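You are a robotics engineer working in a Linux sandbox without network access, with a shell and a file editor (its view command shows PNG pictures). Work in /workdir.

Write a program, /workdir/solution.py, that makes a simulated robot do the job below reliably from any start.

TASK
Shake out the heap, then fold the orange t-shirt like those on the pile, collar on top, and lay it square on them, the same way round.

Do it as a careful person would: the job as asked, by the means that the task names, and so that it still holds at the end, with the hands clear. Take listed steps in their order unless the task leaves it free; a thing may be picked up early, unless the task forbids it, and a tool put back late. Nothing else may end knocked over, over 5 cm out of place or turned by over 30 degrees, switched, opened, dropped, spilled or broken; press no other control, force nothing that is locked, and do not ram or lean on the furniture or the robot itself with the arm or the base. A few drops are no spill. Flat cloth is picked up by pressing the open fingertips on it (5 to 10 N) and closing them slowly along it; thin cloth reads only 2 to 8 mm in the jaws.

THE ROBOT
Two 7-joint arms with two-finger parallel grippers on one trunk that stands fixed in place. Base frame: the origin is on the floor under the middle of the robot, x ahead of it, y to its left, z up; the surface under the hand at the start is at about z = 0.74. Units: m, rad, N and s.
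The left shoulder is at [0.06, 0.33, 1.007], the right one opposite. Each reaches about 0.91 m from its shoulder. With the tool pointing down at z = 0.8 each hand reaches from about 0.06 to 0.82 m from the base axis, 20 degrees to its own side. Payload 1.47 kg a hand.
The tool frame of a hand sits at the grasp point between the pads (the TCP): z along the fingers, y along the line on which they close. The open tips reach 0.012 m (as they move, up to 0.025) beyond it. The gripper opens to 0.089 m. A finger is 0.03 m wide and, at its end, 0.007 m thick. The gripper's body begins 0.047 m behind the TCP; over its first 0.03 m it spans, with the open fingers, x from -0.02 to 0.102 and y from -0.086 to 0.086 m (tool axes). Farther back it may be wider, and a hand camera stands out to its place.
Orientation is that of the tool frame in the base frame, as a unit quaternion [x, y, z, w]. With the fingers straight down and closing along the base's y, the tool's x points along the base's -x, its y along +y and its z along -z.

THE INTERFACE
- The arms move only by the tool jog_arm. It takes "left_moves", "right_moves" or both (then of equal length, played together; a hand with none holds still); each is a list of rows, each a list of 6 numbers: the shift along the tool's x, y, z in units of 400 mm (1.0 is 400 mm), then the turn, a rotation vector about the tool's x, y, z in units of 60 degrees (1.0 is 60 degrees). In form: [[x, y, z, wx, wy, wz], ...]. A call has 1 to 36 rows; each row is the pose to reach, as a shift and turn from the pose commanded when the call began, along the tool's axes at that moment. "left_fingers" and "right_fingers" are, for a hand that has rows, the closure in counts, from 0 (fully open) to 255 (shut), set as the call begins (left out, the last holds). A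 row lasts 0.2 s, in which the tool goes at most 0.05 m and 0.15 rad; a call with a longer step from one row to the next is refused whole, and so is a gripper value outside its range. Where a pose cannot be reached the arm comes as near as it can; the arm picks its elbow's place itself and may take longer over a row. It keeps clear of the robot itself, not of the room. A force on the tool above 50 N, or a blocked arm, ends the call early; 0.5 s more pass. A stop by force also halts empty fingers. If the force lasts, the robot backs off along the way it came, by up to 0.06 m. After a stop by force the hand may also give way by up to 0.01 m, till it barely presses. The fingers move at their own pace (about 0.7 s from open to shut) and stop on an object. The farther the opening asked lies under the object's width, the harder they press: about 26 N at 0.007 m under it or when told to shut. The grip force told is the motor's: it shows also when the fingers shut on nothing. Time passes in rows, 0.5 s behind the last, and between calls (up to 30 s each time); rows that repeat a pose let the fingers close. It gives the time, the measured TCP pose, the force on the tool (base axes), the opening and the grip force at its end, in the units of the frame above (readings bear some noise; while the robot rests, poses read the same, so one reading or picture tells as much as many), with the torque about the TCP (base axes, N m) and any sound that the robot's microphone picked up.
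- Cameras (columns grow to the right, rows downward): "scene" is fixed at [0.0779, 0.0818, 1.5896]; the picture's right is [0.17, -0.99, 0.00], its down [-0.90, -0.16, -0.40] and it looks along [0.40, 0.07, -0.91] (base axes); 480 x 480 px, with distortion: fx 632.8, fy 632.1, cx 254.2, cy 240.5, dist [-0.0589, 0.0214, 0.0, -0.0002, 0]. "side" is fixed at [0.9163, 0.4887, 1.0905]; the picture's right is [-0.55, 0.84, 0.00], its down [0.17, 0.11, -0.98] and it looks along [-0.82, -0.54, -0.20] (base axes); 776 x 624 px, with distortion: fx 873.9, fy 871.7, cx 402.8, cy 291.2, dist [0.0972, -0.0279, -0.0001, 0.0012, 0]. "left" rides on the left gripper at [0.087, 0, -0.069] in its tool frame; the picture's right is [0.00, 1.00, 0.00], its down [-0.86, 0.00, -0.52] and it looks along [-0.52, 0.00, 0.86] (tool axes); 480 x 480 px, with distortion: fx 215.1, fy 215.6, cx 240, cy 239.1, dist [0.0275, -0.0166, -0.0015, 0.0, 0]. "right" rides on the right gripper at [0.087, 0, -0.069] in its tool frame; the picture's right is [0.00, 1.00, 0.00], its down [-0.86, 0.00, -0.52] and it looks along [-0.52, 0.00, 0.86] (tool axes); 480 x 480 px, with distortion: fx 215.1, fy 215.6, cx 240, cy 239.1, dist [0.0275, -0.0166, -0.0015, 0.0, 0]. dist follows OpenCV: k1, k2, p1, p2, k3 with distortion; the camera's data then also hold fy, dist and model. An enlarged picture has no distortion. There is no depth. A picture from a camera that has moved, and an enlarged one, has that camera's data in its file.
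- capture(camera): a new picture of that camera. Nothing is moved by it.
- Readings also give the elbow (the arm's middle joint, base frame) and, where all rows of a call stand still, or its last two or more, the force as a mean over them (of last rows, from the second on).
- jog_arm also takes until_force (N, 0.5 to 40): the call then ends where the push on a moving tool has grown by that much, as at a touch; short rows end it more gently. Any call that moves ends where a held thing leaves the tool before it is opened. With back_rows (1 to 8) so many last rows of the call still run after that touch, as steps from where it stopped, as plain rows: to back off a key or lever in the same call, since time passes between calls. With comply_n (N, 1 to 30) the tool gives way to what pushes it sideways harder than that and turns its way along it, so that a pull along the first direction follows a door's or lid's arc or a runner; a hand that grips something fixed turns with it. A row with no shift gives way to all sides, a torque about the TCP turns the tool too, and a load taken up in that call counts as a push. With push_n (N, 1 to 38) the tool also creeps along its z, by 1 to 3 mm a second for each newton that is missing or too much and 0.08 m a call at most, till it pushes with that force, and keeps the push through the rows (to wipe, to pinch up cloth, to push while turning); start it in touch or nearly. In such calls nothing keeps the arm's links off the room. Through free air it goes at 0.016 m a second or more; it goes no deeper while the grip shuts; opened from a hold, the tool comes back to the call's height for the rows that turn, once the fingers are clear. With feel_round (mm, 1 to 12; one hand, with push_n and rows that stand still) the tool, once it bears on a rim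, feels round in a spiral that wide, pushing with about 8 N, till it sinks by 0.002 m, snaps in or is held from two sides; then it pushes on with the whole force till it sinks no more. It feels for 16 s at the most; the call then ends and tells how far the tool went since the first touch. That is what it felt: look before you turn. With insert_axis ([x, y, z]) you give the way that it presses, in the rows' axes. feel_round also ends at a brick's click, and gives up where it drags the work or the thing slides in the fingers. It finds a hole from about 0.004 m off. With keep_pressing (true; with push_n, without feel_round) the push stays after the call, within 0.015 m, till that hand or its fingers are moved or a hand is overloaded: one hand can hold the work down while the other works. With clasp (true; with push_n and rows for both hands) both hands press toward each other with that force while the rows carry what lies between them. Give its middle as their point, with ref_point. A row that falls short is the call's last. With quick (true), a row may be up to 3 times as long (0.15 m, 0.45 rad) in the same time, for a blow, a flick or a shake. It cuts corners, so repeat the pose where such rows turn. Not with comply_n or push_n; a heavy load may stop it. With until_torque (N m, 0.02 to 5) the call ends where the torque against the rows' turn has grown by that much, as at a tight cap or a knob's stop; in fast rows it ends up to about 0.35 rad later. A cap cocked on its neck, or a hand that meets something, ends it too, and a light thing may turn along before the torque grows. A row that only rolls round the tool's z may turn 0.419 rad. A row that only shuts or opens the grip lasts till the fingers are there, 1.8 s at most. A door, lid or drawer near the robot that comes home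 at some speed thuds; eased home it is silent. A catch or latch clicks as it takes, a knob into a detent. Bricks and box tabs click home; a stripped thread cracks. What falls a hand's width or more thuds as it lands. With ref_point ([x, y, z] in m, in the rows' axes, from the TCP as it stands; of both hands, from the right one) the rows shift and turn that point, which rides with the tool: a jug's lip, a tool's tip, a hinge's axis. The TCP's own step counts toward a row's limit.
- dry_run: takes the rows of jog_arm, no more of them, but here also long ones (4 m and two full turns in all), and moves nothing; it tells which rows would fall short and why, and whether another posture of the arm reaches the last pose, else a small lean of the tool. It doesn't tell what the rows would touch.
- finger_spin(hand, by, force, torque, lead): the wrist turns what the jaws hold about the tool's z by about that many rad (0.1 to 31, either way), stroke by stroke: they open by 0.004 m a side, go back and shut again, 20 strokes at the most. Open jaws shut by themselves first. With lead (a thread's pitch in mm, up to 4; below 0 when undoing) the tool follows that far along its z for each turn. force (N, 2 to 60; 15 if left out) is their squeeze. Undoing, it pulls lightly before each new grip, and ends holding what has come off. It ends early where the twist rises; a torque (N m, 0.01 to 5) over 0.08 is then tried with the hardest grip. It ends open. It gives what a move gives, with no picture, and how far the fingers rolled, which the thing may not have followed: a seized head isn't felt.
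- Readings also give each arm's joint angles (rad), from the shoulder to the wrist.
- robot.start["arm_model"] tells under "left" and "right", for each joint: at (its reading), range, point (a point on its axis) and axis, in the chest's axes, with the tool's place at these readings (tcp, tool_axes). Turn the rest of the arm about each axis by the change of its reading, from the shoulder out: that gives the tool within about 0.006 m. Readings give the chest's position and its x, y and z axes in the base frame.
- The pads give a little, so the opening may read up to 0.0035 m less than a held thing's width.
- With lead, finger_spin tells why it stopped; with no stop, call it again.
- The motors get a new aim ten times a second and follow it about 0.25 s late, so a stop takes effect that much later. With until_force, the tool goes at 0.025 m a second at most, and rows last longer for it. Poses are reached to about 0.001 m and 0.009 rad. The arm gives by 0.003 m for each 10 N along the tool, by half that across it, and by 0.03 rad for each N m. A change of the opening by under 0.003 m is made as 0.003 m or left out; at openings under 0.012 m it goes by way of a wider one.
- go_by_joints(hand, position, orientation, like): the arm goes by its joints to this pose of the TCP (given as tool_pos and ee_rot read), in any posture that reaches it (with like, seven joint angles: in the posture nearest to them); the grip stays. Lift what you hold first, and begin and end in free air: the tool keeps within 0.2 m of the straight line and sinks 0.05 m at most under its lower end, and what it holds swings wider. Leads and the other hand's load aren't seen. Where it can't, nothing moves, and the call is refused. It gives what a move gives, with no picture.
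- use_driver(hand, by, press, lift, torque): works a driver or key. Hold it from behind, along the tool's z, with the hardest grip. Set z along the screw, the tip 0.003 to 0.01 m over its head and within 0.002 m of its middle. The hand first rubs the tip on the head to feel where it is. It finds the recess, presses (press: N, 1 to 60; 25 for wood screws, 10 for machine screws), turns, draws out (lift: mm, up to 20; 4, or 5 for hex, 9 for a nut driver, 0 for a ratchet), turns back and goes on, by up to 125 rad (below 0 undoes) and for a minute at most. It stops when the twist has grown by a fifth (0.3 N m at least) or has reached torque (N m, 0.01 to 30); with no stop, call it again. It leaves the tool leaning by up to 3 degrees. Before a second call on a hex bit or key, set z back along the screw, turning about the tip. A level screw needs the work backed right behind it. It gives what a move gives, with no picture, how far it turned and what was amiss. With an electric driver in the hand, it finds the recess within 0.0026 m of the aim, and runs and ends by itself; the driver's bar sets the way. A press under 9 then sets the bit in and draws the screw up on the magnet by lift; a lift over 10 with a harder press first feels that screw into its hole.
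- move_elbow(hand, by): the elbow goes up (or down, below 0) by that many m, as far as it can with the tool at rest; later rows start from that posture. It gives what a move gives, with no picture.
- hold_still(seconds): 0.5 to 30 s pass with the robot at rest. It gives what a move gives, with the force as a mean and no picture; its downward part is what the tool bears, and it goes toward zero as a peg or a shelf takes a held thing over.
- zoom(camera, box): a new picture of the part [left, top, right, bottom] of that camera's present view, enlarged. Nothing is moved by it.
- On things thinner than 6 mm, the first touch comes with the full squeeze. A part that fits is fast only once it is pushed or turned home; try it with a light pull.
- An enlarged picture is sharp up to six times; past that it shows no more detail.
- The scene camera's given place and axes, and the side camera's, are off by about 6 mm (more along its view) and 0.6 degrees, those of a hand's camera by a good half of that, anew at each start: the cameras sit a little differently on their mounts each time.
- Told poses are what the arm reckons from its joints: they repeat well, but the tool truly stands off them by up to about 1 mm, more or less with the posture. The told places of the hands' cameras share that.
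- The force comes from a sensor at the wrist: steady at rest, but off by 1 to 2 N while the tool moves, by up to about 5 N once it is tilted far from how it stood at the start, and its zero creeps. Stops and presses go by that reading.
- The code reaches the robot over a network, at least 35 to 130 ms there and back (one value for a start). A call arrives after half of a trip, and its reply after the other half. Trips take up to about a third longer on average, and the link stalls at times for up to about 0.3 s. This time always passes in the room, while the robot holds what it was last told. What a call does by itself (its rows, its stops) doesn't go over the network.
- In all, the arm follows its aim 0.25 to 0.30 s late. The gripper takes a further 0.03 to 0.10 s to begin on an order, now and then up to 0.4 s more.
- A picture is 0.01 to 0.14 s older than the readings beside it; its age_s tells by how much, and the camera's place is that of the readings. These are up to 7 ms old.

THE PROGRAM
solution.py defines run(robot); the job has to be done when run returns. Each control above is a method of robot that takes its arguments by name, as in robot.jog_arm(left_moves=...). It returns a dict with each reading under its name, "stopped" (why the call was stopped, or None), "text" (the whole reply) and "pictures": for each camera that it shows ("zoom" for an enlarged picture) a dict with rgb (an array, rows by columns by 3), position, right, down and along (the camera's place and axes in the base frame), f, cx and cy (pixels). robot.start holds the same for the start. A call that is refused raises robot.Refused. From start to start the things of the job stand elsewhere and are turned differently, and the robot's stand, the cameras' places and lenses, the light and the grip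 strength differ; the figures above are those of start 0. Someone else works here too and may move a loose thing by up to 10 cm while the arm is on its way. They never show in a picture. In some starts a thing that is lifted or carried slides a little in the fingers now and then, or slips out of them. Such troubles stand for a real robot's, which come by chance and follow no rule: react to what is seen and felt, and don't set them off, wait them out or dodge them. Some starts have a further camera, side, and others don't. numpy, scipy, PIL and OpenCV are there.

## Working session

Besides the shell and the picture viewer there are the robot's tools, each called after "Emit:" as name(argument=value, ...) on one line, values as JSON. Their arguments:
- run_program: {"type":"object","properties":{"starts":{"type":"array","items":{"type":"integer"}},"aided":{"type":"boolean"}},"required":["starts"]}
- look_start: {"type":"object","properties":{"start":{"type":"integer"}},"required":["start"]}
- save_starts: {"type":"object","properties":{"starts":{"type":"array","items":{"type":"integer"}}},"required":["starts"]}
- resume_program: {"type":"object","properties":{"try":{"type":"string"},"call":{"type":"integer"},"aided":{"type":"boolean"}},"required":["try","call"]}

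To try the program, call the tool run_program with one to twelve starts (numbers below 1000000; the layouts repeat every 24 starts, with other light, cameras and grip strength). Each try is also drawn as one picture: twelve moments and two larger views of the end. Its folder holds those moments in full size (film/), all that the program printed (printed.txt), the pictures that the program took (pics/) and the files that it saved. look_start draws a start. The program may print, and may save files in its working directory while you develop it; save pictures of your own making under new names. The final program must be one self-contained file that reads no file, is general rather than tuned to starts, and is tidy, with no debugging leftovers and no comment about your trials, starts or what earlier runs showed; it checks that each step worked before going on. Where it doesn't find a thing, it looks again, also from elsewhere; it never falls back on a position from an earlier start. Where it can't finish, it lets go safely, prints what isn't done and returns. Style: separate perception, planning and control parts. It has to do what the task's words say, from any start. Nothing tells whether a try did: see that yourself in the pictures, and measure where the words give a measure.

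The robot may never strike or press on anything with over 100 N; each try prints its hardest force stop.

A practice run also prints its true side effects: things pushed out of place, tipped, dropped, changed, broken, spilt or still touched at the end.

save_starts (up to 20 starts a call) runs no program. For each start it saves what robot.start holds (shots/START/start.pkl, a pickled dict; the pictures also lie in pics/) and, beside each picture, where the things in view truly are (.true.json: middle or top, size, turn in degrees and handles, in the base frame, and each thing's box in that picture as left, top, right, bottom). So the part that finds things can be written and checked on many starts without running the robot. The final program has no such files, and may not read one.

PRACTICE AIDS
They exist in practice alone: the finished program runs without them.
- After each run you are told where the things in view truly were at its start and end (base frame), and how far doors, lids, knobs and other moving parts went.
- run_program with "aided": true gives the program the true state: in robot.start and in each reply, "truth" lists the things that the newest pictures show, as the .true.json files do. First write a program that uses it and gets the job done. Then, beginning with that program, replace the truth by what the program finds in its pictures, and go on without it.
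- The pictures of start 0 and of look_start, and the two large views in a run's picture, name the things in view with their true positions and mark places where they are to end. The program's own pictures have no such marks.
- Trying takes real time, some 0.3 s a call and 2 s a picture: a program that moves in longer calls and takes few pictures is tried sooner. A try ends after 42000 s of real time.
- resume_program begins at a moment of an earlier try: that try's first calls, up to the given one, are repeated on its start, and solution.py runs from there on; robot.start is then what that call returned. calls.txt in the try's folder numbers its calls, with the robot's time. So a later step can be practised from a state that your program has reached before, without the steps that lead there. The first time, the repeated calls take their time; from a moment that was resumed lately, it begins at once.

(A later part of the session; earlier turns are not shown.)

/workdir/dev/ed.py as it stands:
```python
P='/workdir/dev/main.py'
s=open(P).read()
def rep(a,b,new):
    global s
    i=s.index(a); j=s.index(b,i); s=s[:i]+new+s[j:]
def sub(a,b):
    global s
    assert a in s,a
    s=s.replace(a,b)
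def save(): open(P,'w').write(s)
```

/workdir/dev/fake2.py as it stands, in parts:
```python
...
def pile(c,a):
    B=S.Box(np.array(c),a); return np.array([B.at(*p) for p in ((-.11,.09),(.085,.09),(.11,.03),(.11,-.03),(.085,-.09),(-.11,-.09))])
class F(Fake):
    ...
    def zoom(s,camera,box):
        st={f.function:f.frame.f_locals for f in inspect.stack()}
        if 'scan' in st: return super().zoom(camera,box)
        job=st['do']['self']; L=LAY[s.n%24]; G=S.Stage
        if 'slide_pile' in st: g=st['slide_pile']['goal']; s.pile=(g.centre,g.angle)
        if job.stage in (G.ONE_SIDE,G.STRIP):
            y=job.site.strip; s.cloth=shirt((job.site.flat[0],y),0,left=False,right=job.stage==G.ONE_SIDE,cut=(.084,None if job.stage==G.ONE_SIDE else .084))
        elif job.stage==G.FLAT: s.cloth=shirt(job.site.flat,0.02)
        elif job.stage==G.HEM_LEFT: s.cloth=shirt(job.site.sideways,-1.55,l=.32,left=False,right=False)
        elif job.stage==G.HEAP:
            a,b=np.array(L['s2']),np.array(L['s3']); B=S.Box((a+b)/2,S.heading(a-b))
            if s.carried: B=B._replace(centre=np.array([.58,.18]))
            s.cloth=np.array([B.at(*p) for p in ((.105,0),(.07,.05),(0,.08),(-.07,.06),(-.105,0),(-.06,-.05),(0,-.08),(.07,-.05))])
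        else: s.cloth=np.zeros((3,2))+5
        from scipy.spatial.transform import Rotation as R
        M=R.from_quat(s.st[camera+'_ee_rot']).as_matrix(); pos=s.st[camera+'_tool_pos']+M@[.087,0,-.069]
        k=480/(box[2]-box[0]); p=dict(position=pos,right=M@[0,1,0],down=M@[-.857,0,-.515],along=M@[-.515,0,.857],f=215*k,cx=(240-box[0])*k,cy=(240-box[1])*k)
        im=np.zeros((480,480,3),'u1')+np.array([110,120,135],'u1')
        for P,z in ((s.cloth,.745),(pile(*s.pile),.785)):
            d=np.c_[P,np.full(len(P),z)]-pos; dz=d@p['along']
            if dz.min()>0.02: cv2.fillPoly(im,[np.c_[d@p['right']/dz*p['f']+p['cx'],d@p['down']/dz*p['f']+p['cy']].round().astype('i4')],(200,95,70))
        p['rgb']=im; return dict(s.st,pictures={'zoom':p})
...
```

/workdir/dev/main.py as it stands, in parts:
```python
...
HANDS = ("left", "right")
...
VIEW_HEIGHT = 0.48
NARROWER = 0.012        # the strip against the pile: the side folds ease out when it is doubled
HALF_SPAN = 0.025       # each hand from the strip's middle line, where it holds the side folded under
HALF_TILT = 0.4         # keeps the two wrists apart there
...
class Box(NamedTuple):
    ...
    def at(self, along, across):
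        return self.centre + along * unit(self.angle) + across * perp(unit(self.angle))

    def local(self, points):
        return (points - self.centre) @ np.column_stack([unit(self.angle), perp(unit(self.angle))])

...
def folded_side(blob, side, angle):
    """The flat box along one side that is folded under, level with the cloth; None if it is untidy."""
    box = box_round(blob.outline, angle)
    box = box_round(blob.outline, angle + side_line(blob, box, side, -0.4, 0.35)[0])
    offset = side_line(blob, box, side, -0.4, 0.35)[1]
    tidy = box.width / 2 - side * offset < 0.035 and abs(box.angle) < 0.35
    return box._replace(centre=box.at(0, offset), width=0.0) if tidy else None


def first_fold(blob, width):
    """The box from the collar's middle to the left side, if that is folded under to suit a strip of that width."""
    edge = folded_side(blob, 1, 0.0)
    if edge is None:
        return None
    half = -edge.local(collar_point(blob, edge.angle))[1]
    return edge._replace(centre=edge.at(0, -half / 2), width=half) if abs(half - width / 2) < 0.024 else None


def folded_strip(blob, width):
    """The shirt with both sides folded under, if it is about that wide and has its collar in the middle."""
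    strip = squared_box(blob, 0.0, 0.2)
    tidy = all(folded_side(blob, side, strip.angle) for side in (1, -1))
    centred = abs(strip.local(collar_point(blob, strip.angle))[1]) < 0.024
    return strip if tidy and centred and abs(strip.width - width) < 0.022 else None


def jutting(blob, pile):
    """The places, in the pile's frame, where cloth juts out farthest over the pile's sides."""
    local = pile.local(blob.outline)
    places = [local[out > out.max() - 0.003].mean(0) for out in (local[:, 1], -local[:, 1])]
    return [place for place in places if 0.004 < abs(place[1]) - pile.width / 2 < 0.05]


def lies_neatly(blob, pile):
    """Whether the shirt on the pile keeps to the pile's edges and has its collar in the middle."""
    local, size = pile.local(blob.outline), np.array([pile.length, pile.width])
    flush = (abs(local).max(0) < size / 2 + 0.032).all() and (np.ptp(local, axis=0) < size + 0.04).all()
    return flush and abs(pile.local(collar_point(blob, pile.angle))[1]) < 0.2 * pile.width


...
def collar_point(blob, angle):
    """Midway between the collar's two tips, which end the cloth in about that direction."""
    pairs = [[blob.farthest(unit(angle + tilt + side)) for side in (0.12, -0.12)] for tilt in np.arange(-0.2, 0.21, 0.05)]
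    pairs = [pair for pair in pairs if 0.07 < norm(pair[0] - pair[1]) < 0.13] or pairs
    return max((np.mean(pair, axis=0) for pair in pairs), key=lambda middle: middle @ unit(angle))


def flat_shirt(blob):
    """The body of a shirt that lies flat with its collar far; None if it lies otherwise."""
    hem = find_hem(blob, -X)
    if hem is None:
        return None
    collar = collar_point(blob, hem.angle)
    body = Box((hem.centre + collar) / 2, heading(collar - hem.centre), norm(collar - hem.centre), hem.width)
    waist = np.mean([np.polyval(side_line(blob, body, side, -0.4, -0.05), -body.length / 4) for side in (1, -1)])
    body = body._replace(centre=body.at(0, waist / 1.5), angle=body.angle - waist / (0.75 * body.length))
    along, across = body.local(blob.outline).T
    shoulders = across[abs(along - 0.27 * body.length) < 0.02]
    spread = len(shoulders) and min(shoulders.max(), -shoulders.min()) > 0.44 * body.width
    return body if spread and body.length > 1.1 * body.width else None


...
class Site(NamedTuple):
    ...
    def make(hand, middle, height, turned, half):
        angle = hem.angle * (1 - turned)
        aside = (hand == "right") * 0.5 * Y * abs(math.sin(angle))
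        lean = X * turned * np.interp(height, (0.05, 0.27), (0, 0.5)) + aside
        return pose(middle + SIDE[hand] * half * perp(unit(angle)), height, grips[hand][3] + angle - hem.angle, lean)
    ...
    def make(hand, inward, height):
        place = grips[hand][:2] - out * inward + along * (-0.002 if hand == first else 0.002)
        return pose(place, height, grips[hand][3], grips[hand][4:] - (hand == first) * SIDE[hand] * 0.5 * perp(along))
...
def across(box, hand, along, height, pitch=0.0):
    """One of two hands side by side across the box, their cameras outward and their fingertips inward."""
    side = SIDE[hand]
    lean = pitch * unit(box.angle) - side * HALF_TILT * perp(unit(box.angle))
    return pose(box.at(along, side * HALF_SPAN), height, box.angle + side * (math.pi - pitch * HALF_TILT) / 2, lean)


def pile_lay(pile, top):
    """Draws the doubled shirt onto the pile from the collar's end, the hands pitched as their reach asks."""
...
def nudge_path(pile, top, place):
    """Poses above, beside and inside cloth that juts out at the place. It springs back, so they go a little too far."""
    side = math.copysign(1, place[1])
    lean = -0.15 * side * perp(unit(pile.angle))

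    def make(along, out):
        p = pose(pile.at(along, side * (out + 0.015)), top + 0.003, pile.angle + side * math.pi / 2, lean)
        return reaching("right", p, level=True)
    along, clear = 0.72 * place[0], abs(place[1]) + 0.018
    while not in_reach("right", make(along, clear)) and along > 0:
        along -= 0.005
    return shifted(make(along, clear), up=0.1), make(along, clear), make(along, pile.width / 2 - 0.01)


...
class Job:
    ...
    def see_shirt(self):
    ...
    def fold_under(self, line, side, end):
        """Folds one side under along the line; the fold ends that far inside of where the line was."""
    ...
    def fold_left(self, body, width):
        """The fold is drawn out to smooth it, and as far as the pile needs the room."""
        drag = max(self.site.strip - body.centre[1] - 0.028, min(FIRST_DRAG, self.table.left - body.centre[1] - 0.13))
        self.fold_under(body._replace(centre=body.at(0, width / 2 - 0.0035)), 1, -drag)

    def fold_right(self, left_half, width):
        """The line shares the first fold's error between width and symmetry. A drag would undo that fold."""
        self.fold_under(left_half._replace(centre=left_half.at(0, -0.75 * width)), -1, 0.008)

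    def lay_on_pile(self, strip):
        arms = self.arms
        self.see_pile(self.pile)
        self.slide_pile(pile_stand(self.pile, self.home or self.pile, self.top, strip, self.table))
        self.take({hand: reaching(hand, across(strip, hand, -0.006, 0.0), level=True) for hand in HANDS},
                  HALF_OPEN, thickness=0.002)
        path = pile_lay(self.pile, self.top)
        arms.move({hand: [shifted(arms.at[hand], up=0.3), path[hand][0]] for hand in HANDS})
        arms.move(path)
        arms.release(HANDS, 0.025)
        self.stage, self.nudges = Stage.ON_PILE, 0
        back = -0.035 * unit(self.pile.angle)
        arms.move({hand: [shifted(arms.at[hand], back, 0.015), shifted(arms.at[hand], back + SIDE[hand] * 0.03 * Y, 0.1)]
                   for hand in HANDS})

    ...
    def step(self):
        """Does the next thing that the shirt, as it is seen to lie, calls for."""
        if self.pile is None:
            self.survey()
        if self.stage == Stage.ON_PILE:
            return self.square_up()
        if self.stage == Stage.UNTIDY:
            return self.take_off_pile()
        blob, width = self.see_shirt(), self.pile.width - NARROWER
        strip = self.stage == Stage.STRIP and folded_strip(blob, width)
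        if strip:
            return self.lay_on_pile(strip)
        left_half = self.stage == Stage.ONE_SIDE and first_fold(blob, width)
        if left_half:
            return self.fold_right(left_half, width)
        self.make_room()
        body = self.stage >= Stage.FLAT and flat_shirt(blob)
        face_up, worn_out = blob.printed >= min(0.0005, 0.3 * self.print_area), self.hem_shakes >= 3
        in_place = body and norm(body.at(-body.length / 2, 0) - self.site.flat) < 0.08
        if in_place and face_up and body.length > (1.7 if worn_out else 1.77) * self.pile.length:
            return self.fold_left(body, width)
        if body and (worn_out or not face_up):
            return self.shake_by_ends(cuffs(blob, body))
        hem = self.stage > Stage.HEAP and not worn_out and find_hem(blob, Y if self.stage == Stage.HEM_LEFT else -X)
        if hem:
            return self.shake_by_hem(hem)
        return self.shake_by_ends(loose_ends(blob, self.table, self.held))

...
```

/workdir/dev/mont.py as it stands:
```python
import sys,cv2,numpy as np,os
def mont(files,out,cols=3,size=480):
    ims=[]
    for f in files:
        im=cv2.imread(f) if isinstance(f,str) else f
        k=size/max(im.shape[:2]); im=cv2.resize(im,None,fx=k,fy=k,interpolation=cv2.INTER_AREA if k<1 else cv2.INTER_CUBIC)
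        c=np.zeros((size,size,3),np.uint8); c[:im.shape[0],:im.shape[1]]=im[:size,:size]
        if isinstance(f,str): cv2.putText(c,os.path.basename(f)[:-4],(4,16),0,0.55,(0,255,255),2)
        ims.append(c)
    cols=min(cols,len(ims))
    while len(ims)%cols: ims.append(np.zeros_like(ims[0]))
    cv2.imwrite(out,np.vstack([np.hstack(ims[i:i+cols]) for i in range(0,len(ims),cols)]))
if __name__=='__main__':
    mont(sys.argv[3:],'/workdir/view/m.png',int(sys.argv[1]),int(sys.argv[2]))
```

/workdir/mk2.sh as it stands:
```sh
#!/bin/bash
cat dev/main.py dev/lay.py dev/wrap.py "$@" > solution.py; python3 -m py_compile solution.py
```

View /workdir/view/m.png

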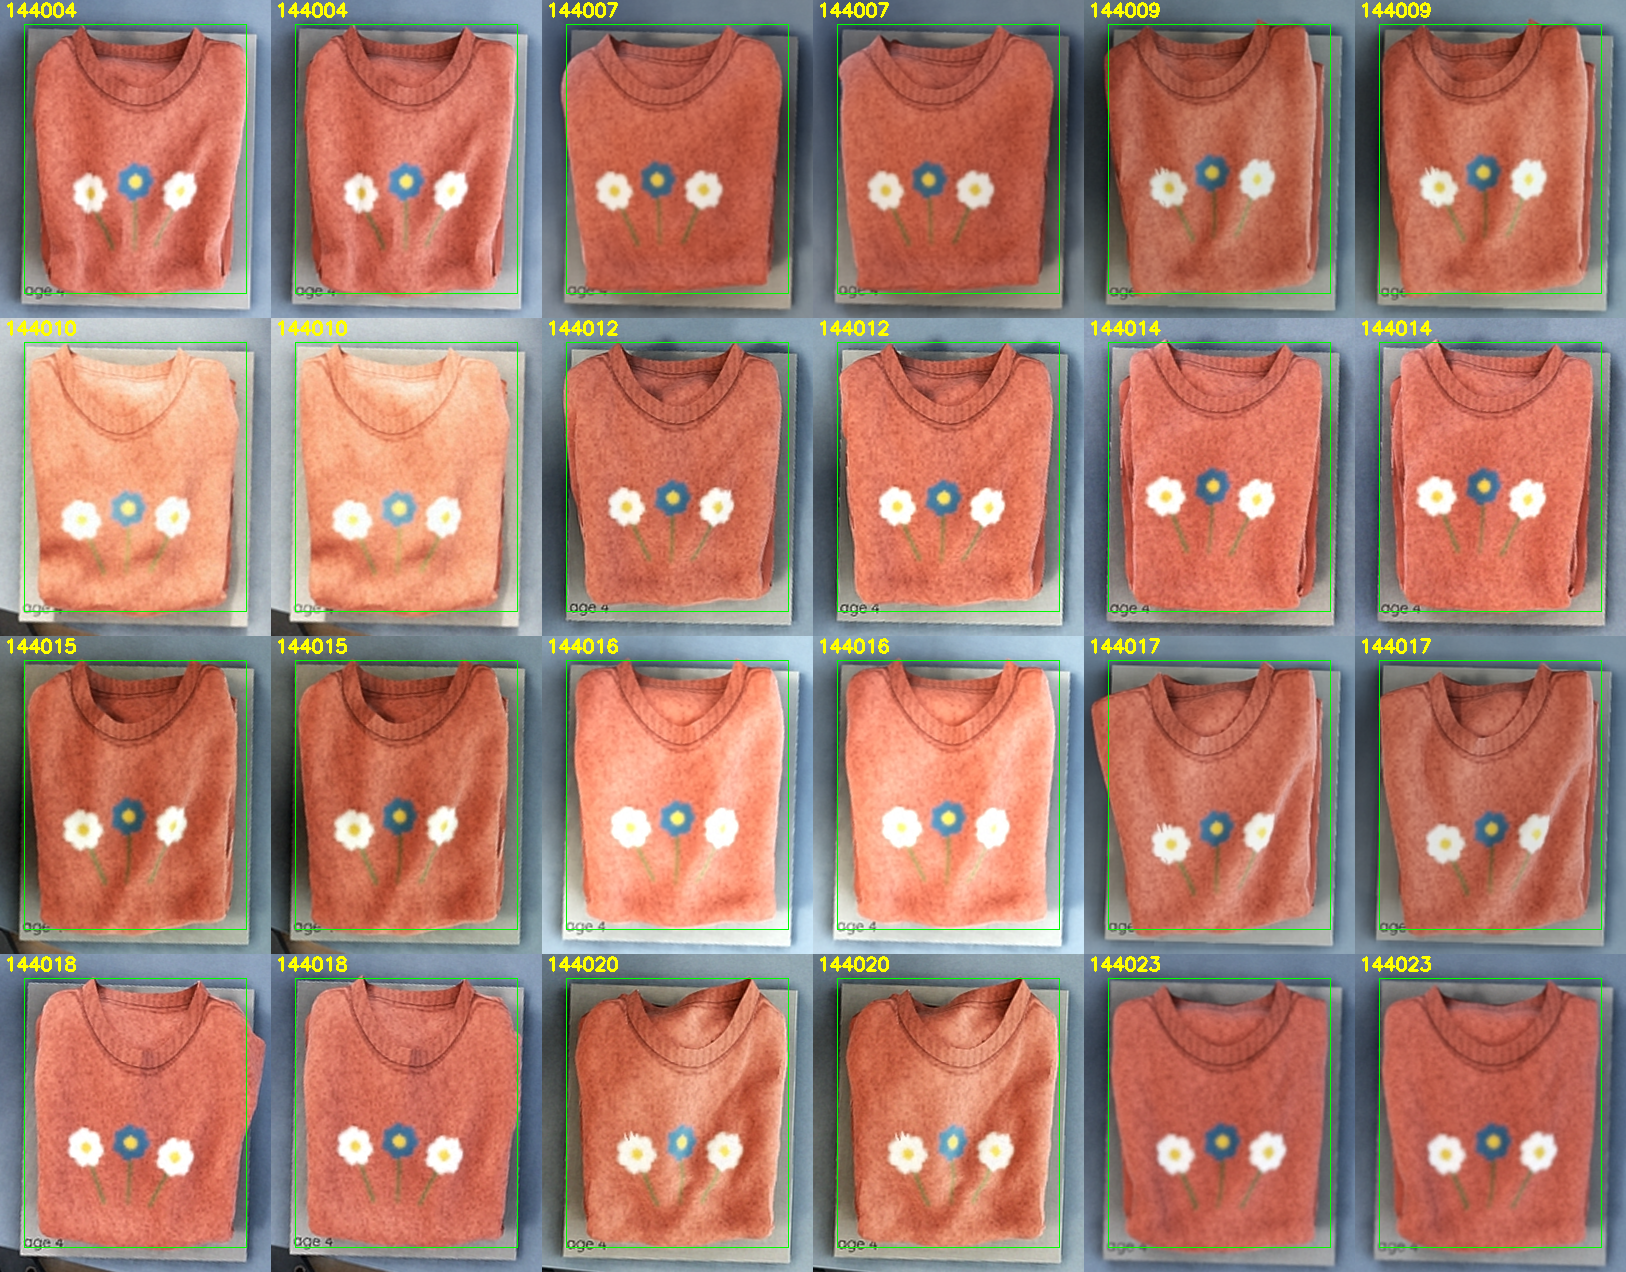

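```bash
cd /workdir/dev; python3 - <<'E'
from ed import *
sub('''NARROWER = 0.012        # the strip against the pile: the side folds ease out when it is doubled
''','')
sub('''    def local(self, points):
''','''    def beside(self, across):
        return self._replace(centre=self.at(0, across))

    def local(self, points):
''')
sub('return box._replace(centre=box.at(0, offset), width=0.0) if tidy else None','return box.beside(offset)._replace(width=0.0) if tidy else None')
sub('return edge._replace(centre=edge.at(0, -half / 2), width=half) if','return edge.beside(-half / 2)._replace(width=half) if')
sub('body = body._replace(centre=body.at(0, waist / 1.5), angle=body.angle - waist / (0.75 * body.length))','body = body.beside(waist / 1.5)._replace(angle=body.angle - waist / (0.75 * body.length))')
sub('self.fold_under(body._replace(centre=body.at(0, width / 2 - 0.0035)), 1, -drag)','self.fold_under(body.beside(width / 2 - 0.0035), 1, -drag)')
sub('self.fold_under(left_half._replace(centre=left_half.at(0, -0.75 * width)), -1, 0.008)','self.fold_under(left_half.beside(-0.75 * width), -1, 0.008)')
sub('''def folded_strip(blob, width):''','''def collar_offset(blob, box):
    return box.local(collar_point(blob, box.angle))[1]


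def folded_strip(blob, width):''')
sub('half = -edge.local(collar_point(blob, edge.angle))[1]','half = -collar_offset(blob, edge)')
sub('centred = abs(strip.local(collar_point(blob, strip.angle))[1]) < 0.024','centred = abs(collar_offset(blob, strip)) < 0.024')
sub('return flush and abs(pile.local(collar_point(blob, pile.angle))[1]) < 0.2 * pile.width','return flush and abs(collar_offset(blob, pile)) < 0.2 * pile.width')
sub('if 0.004 < abs(place[1]) - pile.width / 2 < 0.05]','if 0.007 < abs(place[1]) - pile.width / 2 < 0.05]')
sub('make(along, pile.width / 2 - 0.01)','make(along, pile.width / 2 - 0.007)')
sub('''    def lay_on_pile(self, strip):
        arms = self.arms
''','''    def lay_on_pile(self, strip):
        """The hands keep to the side with the narrower flap, away from the collar, so that each pinch holds a flap."""
        arms, offset = self.arms, np.clip(-collar_offset(self.shirt, strip), -0.012, 0.012)
''')
sub('across(strip, hand, -0.006, 0.0), level=True) for hand in HANDS},','across(strip.beside(offset), hand, -0.006, 0.0), level=True) for hand in HANDS},')
sub('path = pile_lay(self.pile, self.top)','path = pile_lay(self.pile.beside(offset), self.top)')
sub('blob, width = self.see_shirt(), self.pile.width - NARROWER','blob, width = self.see_shirt(), self.pile.width')
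# collar_offset belongs after collar_point
sub('''def collar_offset(blob, box):
    return box.local(collar_point(blob, box.angle))[1]


''','')
sub('''def flat_shirt(blob):''','''def collar_offset(blob, box):
    return box.local(collar_point(blob, box.angle))[1]


def flat_shirt(blob):''')
save()
E
grep -n NARROWER *.py | grep -v "^main_\|^x" ; awk 'length>125' main.py; sed -i 's/cut=(.084,None if job.stage==G.ONE_SIDE else .084)/cut=(.094,None if job.stage==G.ONE_SIDE else .084)/' fake2.py; cd ..; ./mk2.sh; python3 dev/fake2.py 0 1 2 3 4 5 6 7 8 9 10 11 12 13 14 15 16 17 18 19 20 21 22 23 2>&1 | cut -c1-300
```

```text
    away = shifted(grip, SIDE[hand] * 0.05 * Y, 0.1) if hand == first else shifted(grip, SIDE[hand] * 0.38 * Y - 0.12 * X, 0.2)
    return 0.15 ** 2 * swing / math.copysign(max(abs(sideways), 0.01), sideways) - (pile.width / 2 + BOARD_RIM) * slant, slant
0 276 ok ['UNDONE []']
1 191 ok ['UNDONE []']
2 203 ok ['UNDONE []']
3 208 ok ['UNDONE []']
4 219 ok ['UNDONE []']
5 173 ok ['UNDONE []']
6 202 ok ['UNDONE []']
7 227 ok ['UNDONE []']
8 177 ok ['UNDONE []']
9 225 ok ['UNDONE []']
10 206 ok ['UNDONE []']
11 190 ok ['UNDONE []']
12 212 ok ['UNDONE []']
13 204 ok ['UNDONE []']
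14 241 ok ['UNDONE []']
15 187 ok ['UNDONE []']
16 255 ok ['UNDONE []']
17 187 ok ['UNDONE []']
18 203 ok ['UNDONE []']
19 197 ok ['UNDONE []']
20 276 ok ['UNDONE []']
21 239 ok ['UNDONE []']
22 189 ok ['UNDONE []']
23 212 ok ['UNDONE []']
```

```bash
cd /workdir; cp dev/main.py dev/main_041.py; cp dev/main.py solution.py; python3 -m py_compile solution.py
```

```text
(no output)
```

Emit:
run_program(starts=[168000,168001,168002,168003,168005,168006,168008,168011,168013,168019,168021,168022])

```text
start 168000: the program ran to its end; ended at 247 s after 109 calls; force stops 0; side effects: none; picture: runs/041_start168000/film.png
truly, at the start (base frame, m): orange t-shirt middle [0.394, 0.091, 0.772], its own corners (two of the hem, then the upper outer ends) [[0.414, 0.014, 0.741], [0.392, 0.084, 0.741], [0.482, 0.158, 0.741], [0.329, 0.023, 0.741]], the middle of its top edge [0.401, 0.178, 0.745], 21% lying open; folded orange t-shirt middle [0.497, -0.347, 0.783], turned -79.0 degrees; folded orange t-shirt middle [0.495, -0.351, 0.762], turned -80.0 degrees; pile board middle [0.492, -0.351, 0.746], turned -80.0 degrees
truly, at the end (base frame, m): orange t-shirt middle [0.485, -0.341, 0.807], its own corners (two of the hem, then the upper outer ends) [[0.572, -0.279, 0.795], [0.57, -0.341, 0.804], [0.509, -0.292, 0.814], [0.514, -0.369, 0.806]], the middle of its top edge [0.592, -0.324, 0.795], 26% lying open; folded orange t-shirt middle [0.498, -0.34, 0.783], turned -77.0 degrees; pile board middle [0.493, -0.343, 0.746], turned -78.0 degrees
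The shirt lies folded on the pile.

start 168001: the program ran to its end; ended at 259 s after 114 calls; force stops 0; side effects: none; picture: runs/041_start168001/film.png
truly, at the start (base frame, m): orange t-shirt middle [0.583, -0.126, 0.772], its own corners (two of the hem, then the upper outer ends) [[0.59, -0.205, 0.741], [0.579, -0.133, 0.741], [0.68, -0.074, 0.741], [0.507, -0.184, 0.741]], the middle of its top edge [0.603, -0.042, 0.745], 20% lying open
truly, at the end (base frame, m): orange t-shirt middle [0.68, -0.476, 0.809], its own corners (two of the hem, then the upper outer ends) [[0.772, -0.434, 0.805], [0.767, -0.504, 0.816], [0.742, -0.461, 0.817], [0.702, -0.464, 0.801]], the middle of its top edge [0.791, -0.463, 0.797], 27% lying open; folded orange t-shirt middle [0.689, -0.473, 0.783], turned -83.0 degrees; folded orange t-shirt middle [0.687, -0.476, 0.762], turned -84.0 degrees; pile board middle [0.684, -0.476, 0.746], turned -83.0 degrees
The shirt lies folded on the pile.

start 168002: the program ran to its end; ended at 261 s after 115 calls; force stops 0; side effects: none; picture: runs/041_start168002/film.png
truly, at the start (base frame, m): orange t-shirt middle [0.481, -0.057, 0.772], its own corners (two of the hem, then the upper outer ends) [[0.48, -0.137, 0.741], [0.477, -0.064, 0.741], [0.583, -0.015, 0.741], [0.4, -0.107, 0.741]], the middle of its top edge [0.509, 0.025, 0.745], 21% lying open
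truly, at the end (base frame, m): orange t-shirt middle [0.54, -0.467, 0.809], its own corners (two of the hem, then the upper outer ends) [[0.647, -0.429, 0.795], [0.587, -0.527, 0.817], [0.59, -0.461, 0.823], [0.579, -0.509, 0.8]], the middle of its top edge [0.629, -0.529, 0.795], 27% lying open; folded orange t-shirt middle [0.551, -0.474, 0.783], turned -117.0 degrees; folded orange t-shirt middle [0.547, -0.476, 0.762], turned -119.0 degrees; pile board middle [0.544, -0.474, 0.746], turned -118.0 degrees
The shirt lies folded on the pile.

start 168003: the program ran to its end; ended at 135 s after 59 calls; force stops 0; side effects: none; picture: runs/041_start168003/film.png
truly, at the start (base frame, m): orange t-shirt middle [0.5, -0.076, 0.772], its own corners (two of the hem, then the upper outer ends) [[0.508, -0.154, 0.741], [0.496, -0.082, 0.741], [0.596, -0.022, 0.741], [0.425, -0.134, 0.741]], the middle of its top edge [0.518, 0.009, 0.745], 20% lying open; folded orange t-shirt middle [0.505, -0.523, 0.783], turned -102.0 degrees; folded orange t-shirt middle [0.501, -0.525, 0.762], turned -104.0 degrees; pile board middle [0.499, -0.524, 0.746], turned -103.0 degrees
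truly, at the end (base frame, m): orange t-shirt middle [0.5, -0.076, 0.772], its own corners (two of the hem, then the upper outer ends) [[0.508, -0.154, 0.741], [0.496, -0.082, 0.741], [0.596, -0.022, 0.741], [0.425, -0.134, 0.741]], the middle of its top edge [0.518, 0.009, 0.745], 20% lying open; folded orange t-shirt middle [0.505, -0.523, 0.783], turned -102.0 degrees; folded orange t-shirt middle [0.501, -0.525, 0.762], turned -104.0 degrees; pile board middle [0.499, -0.524, 0.746], turned -103.0 degrees
A step did not work: something has been moved
A step did not work: something has been moved
A step did not work: something has been moved
A step did not work: something has been moved
A step did not work: something has been moved
A step did not work: something has been moved
Not done: the shirt is not shaken out, folded or laid on the pile

start 168005: the program ran to its end; ended at 301 s after 130 calls; force stops 0; side effects: none; picture: runs/041_start168005/film.png
truly, at the start (base frame, m): orange t-shirt middle [0.634, 0.09, 0.772], its own corners (two of the hem, then the upper outer ends) [[0.654, 0.013, 0.741], [0.632, 0.083, 0.741], [0.722, 0.157, 0.741], [0.569, 0.022, 0.741]], the middle of its top edge [0.641, 0.177, 0.745], 21% lying open; folded orange t-shirt middle [0.626, -0.444, 0.783], turned -81.0 degrees
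truly, at the end (base frame, m): orange t-shirt middle [0.619, -0.436, 0.808], its own corners (two of the hem, then the upper outer ends) [[0.703, -0.348, 0.799], [0.707, -0.456, 0.807], [0.682, -0.424, 0.807], [0.663, -0.439, 0.807]], the middle of its top edge [0.732, -0.415, 0.795], 28% lying open; folded orange t-shirt middle [0.626, -0.436, 0.783], turned -79.0 degrees; folded orange t-shirt middle [0.624, -0.439, 0.762], turned -81.0 degrees; pile board middle [0.621, -0.439, 0.746], turned -80.0 degrees
The shirt lies folded on the pile.

start 168006: the program ran to its end; ended at 267 s after 119 calls; force stops 0; side effects: none; picture: runs/041_start168006/film.png
truly, at the start (base frame, m): orange t-shirt middle [0.545, -0.043, 0.772], its own corners (two of the hem, then the upper outer ends) [[0.521, -0.118, 0.741], [0.54, -0.048, 0.741], [0.655, -0.033, 0.741], [0.454, -0.066, 0.741]], the middle of its top edge [0.597, 0.027, 0.745], 20% lying open; folded orange t-shirt middle [0.578, -0.485, 0.783], turned -92.0 degrees; folded orange t-shirt middle [0.575, -0.488, 0.762], turned -94.0 degrees; pile board middle [0.572, -0.488, 0.746], turned -93.0 degrees
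truly, at the end (base frame, m): orange t-shirt middle [0.569, -0.482, 0.808], its own corners (two of the hem, then the upper outer ends) [[0.657, -0.453, 0.803], [0.658, -0.528, 0.811], [0.628, -0.47, 0.812], [0.603, -0.52, 0.805]], the middle of its top edge [0.676, -0.478, 0.797], 25% lying open; folded orange t-shirt middle [0.577, -0.48, 0.783], turned -91.0 degrees; folded orange t-shirt middle [0.575, -0.483, 0.762], turned -93.0 degrees; pile board middle [0.572, -0.482, 0.746], turned -92.0 degrees
The shirt lies folded on the pile.

start 168008: the program ran to its end; ended at 254 s after 117 calls; force stops 0; side effects: none; picture: runs/041_start168008/film.png
truly, at the start (base frame, m): orange t-shirt middle [0.517, -0.058, 0.772], its own corners (two of the hem, then the upper outer ends) [[0.515, -0.138, 0.741], [0.513, -0.065, 0.741], [0.619, -0.017, 0.741], [0.436, -0.107, 0.741]], the middle of its top edge [0.546, 0.023, 0.745], 21% lying open; folded orange t-shirt middle [0.535, -0.471, 0.783], turned -72.0 degrees; folded orange t-shirt middle [0.533, -0.475, 0.762], turned -73.0 degrees; pile board middle [0.53, -0.475, 0.746], turned -73.0 degrees
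truly, at the end (base frame, m): orange t-shirt middle [0.524, -0.471, 0.808], its own corners (two of the hem, then the upper outer ends) [[0.598, -0.386, 0.814], [0.611, -0.482, 0.813], [0.563, -0.433, 0.809], [0.552, -0.49, 0.807]], the middle of its top edge [0.632, -0.433, 0.795], 27% lying open; folded orange t-shirt middle [0.534, -0.467, 0.783], turned -71.0 degrees; folded orange t-shirt middle [0.532, -0.471, 0.762], turned -72.0 degrees; pile board middle [0.529, -0.471, 0.746], turned -71.0 degrees
The shirt lies folded on the pile.

start 168011: the program ran to its end; ended at 298 s after 130 calls; force stops 0; side effects: none; picture: runs/041_start168011/film.png
truly, at the start (base frame, m): orange t-shirt middle [0.598, 0.012, 0.772], its own corners (two of the hem, then the upper outer ends) [[0.6, -0.067, 0.741], [0.594, 0.005, 0.741], [0.698, 0.059, 0.741], [0.519, -0.04, 0.741]], the middle of its top edge [0.623, 0.095, 0.745], 20% lying open
truly, at the end (base frame, m): orange t-shirt middle [0.637, -0.462, 0.808], its own corners (two of the hem, then the upper outer ends) [[0.748, -0.418, 0.8], [0.709, -0.52, 0.814], [0.694, -0.468, 0.814], [0.675, -0.488, 0.798]], the middle of its top edge [0.742, -0.496, 0.795], 28% lying open; folded orange t-shirt middle [0.646, -0.467, 0.783], turned -106.0 degrees; folded orange t-shirt middle [0.643, -0.469, 0.762], turned -107.0 degrees; pile board middle [0.64, -0.468, 0.746], turned -106.0 degrees
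The shirt lies folded on the pile.

start 168013: the program ran to its end; ended at 282 s after 125 calls; force stops 0; side effects: none; picture: runs/041_start168013/film.png
truly, at the start (base frame, m): orange t-shirt middle [0.509, -0.079, 0.772], its own corners (two of the hem, then the upper outer ends) [[0.543, -0.151, 0.741], [0.508, -0.086, 0.741], [0.582, 0.004, 0.741], [0.458, -0.158, 0.741]], the middle of its top edge [0.499, 0.007, 0.745], 20% lying open; folded orange t-shirt middle [0.551, -0.483, 0.783], turned -114.0 degrees; folded orange t-shirt middle [0.547, -0.485, 0.762], turned -115.0 degrees; pile board middle [0.544, -0.483, 0.746], turned -114.0 degrees
truly, at the end (base frame, m): orange t-shirt middle [0.542, -0.46, 0.808], its own corners (two of the hem, then the upper outer ends) [[0.65, -0.449, 0.797], [0.601, -0.522, 0.819], [0.592, -0.461, 0.813], [0.583, -0.491, 0.802]], the middle of its top edge [0.644, -0.509, 0.796], 27% lying open; pile board middle [0.544, -0.47, 0.746], turned -113.0 degrees
The shirt lies folded on the pile.

start 168019: the program ran to its end; ended at 302 s after 137 calls; force stops 0; side effects: none; picture: runs/041_start168019/film.png
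truly, at the start (base frame, m): orange t-shirt middle [0.601, 0.385, 0.772], its own corners (two of the hem, then the upper outer ends) [[0.622, 0.308, 0.741], [0.599, 0.378, 0.741], [0.688, 0.453, 0.741], [0.537, 0.316, 0.741]], the middle of its top edge [0.607, 0.472, 0.745], 20% lying open; folded orange t-shirt middle [0.622, -0.086, 0.783], turned -74.0 degrees; folded orange t-shirt middle [0.62, -0.09, 0.762], turned -75.0 degrees; pile board middle [0.617, -0.09, 0.746], turned -75.0 degrees
truly, at the end (base frame, m): orange t-shirt middle [0.611, -0.079, 0.807], its own corners (two of the hem, then the upper outer ends) [[0.678, 0.002, 0.807], [0.7, -0.062, 0.808], [0.664, -0.04, 0.809], [0.667, -0.066, 0.808]], the middle of its top edge [0.719, -0.058, 0.795], 28% lying open; folded orange t-shirt middle [0.617, -0.083, 0.783], turned -73.0 degrees; folded orange t-shirt middle [0.615, -0.087, 0.762], turned -75.0 degrees; pile board middle [0.612, -0.087, 0.746], turned -74.0 degrees
The shirt lies folded on the pile.

start 168021: the program ran to its end; ended at 270 s after 115 calls; force stops 0; side effects: none; picture: runs/041_start168021/film.png
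truly, at the start (base frame, m): orange t-shirt middle [0.475, -0.125, 0.772], its own corners (two of the hem, then the upper outer ends) [[0.479, -0.204, 0.741], [0.471, -0.132, 0.741], [0.573, -0.076, 0.741], [0.398, -0.18, 0.741]], the middle of its top edge [0.497, -0.041, 0.745], 20% lying open
truly, at the end (base frame, m): orange t-shirt middle [0.587, -0.62, 0.808], its own corners (two of the hem, then the upper outer ends) [[0.684, -0.568, 0.804], [0.674, -0.678, 0.817], [0.633, -0.605, 0.816], [0.625, -0.632, 0.798]], the middle of its top edge [0.694, -0.604, 0.797], 27% lying open; folded orange t-shirt middle [0.595, -0.622, 0.783], turned -88.0 degrees; folded orange t-shirt middle [0.592, -0.625, 0.762], turned -89.0 degrees; pile board middle [0.59, -0.624, 0.746], turned -88.0 degrees
The shirt lies folded on the pile.

start 168022: the program ran to its end; ended at 305 s after 130 calls; force stops 0; side effects: none; picture: runs/041_start168022/film.png
truly, at the start (base frame, m): orange t-shirt middle [0.623, -0.131, 0.772], its own corners (two of the hem, then the upper outer ends) [[0.62, -0.21, 0.741], [0.619, -0.138, 0.741], [0.726, -0.092, 0.741], [0.541, -0.178, 0.741]], the middle of its top edge [0.654, -0.05, 0.745], 20% lying open
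truly, at the end (base frame, m): orange t-shirt middle [0.608, -0.506, 0.808], its own corners (two of the hem, then the upper outer ends) [[0.709, -0.475, 0.801], [0.661, -0.563, 0.816], [0.652, -0.549, 0.814], [0.633, -0.515, 0.811]], the middle of its top edge [0.724, -0.515, 0.795], 29% lying open; folded orange t-shirt middle [0.617, -0.506, 0.783], turned -98.0 degrees; folded orange t-shirt middle [0.614, -0.508, 0.762], turned -99.0 degrees; pile board middle [0.618, -0.504, 0.746], turned -98.0 degrees
The shirt lies folded on the pile.
```

```bash
cd /workdir; cat > dev/truth041.py <<'E'
T={168000:(('top',.498,-.34,-77),(.592,-.324)),168001:(('top',.689,-.473,-83),(.791,-.463)),168002:(('top',.551,-.474,-117),(.629,-.529)),
168005:(('top',.626,-.436,-79),(.732,-.415)),168006:(('top',.577,-.48,-91),(.676,-.478)),168008:(('top',.534,-.467,-71),(.632,-.433)),
168011:(('top',.646,-.467,-106),(.742,-.496)),168013:(('board',.544,-.47,-113),(.644,-.509)),168019:(('top',.617,-.083,-73),(.719,-.058)),
168021:(('top',.595,-.622,-88),(.694,-.604)),168022:(('top',.617,-.506,-98),(.724,-.515))}
E
python3 dev/mont.py 4 400 $(ls runs/041_start168003/pics/*_zoom.png | head -8); cp view/m.png view/a.png; python3 dev/judge.py 041; python3 dev/pre.py 041
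```

```text
168000 size [221, 186] ends [-112, 109] sides [100, -86] L [82, 89, 96, 99] R [-81, -79, -86, -83] neck [95, -6] turn 1.8 fill 0.89
168001 size [230, 188] ends [-115, 115] sides [94, -93] L [85, 91, 94, 92] R [-84, -91, -92, -92] neck [102, -3] turn 0.4 fill 0.91
168002 size [224, 190] ends [-120, 104] sides [99, -91] L [89, 93, 96, 97] R [-83, -90, -88, -88] neck [94, -14] turn 1.8 fill 0.9
168005 size [226, 195] ends [-112, 113] sides [97, -98] L [86, 91, 94, 96] R [-87, -94, -95, -97] neck [108, 0] turn 0.7 fill 0.9
168006 size [221, 188] ends [-115, 106] sides [92, -95] L [86, 88, 91, 91] R [-81, -89, -94, -94] neck [99, 4] turn -1.8 fill 0.91
168008 size [236, 193] ends [-117, 119] sides [94, -99] L [81, 87, 93, 93] R [-88, -92, -98, -97] neck [104, 0] turn 0.1 fill 0.89
168011 size [228, 196] ends [-115, 113] sides [99, -97] L [87, 94, 98, 99] R [-90, -91, -93, -96] neck [100, -1] turn 0.2 fill 0.9
168013 size [239, 197] ends [-120, 119] sides [105, -92] L [93, 100, 100, 104] R [-84, -87, -91, -89] neck [102, 0] turn -0.3 fill 0.89
168019 size [232, 205] ends [-113, 120] sides [112, -93] L [93, 100, 108, 111] R [-87, -89, -90, -90] neck [105, -6] turn 3.6 fill 0.88
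168021 size [230, 190] ends [-119, 112] sides [90, -99] L [81, 89, 90, 88] R [-97, -98, -98, -96] neck [100, 15] turn 0.1 fill 0.9
168022 size [235, 201] ends [-125, 111] sides [100, -101] L [91, 98, 96, 99] R [-95, -95, -99, -90] neck [107, 6] turn 0.1 fill 0.89
     n    col    hem    mid    shl    spL    spR     mL     mR   maxL   maxR    spL    spR     mL     mR   maxL   maxR    nud
168000     -8    177    171    175     81    -80     87    -81     95    -90     81    -80     87    -81     95    -90      0
168001      8    183    174    178     84    -86     88    -96     92   -107     85    -86     89    -94     92    -97      2
168002    -11    177    170    173     87    -85     90    -93    108   -103     87    -86     89    -92     97    -94      1
168005     -2    184    176    181     87    -85     92    -94    103   -104     88    -86     92    -95     97    -99      3
168006      5    177    173    179     88    -80     89    -87     98   -101     88    -80     89    -88     92    -95      1
168008     -5    185    175    182     84    -85     90    -90     95    -99     85    -85     90    -90     96    -97      1
168011     -3    181    177    180     88    -89     95    -93    107   -105     88    -89     93    -93     96   -101      3
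168013    -10    187    180    174     91    -86     98    -89    105    -96     92    -86     98    -89    102    -96      3
168019    -13    185    180    182     91    -89     99    -91    120    -98     92    -89     98    -91    109    -95      3
168021      0    194    177    181     86    -88     94    -92    103   -101     86    -90     92    -92     97    -98      1
168022      1    187    185    185     94    -90     99    -93    104   -105     91    -97     94    -97     97   -106      3
   0.0   -3.5  183.4  176.2  179.1   87.4  -85.7   92.8  -90.8  102.7 -100.8   87.5  -86.7   91.9  -91.1   97.3  -97.1    1.9
   0.0    6.4    5.0    4.2    3.6    3.5    3.2    4.2    3.9    7.4    4.7    3.2    4.5    3.5    4.1    4.5    3.9    1.1
```

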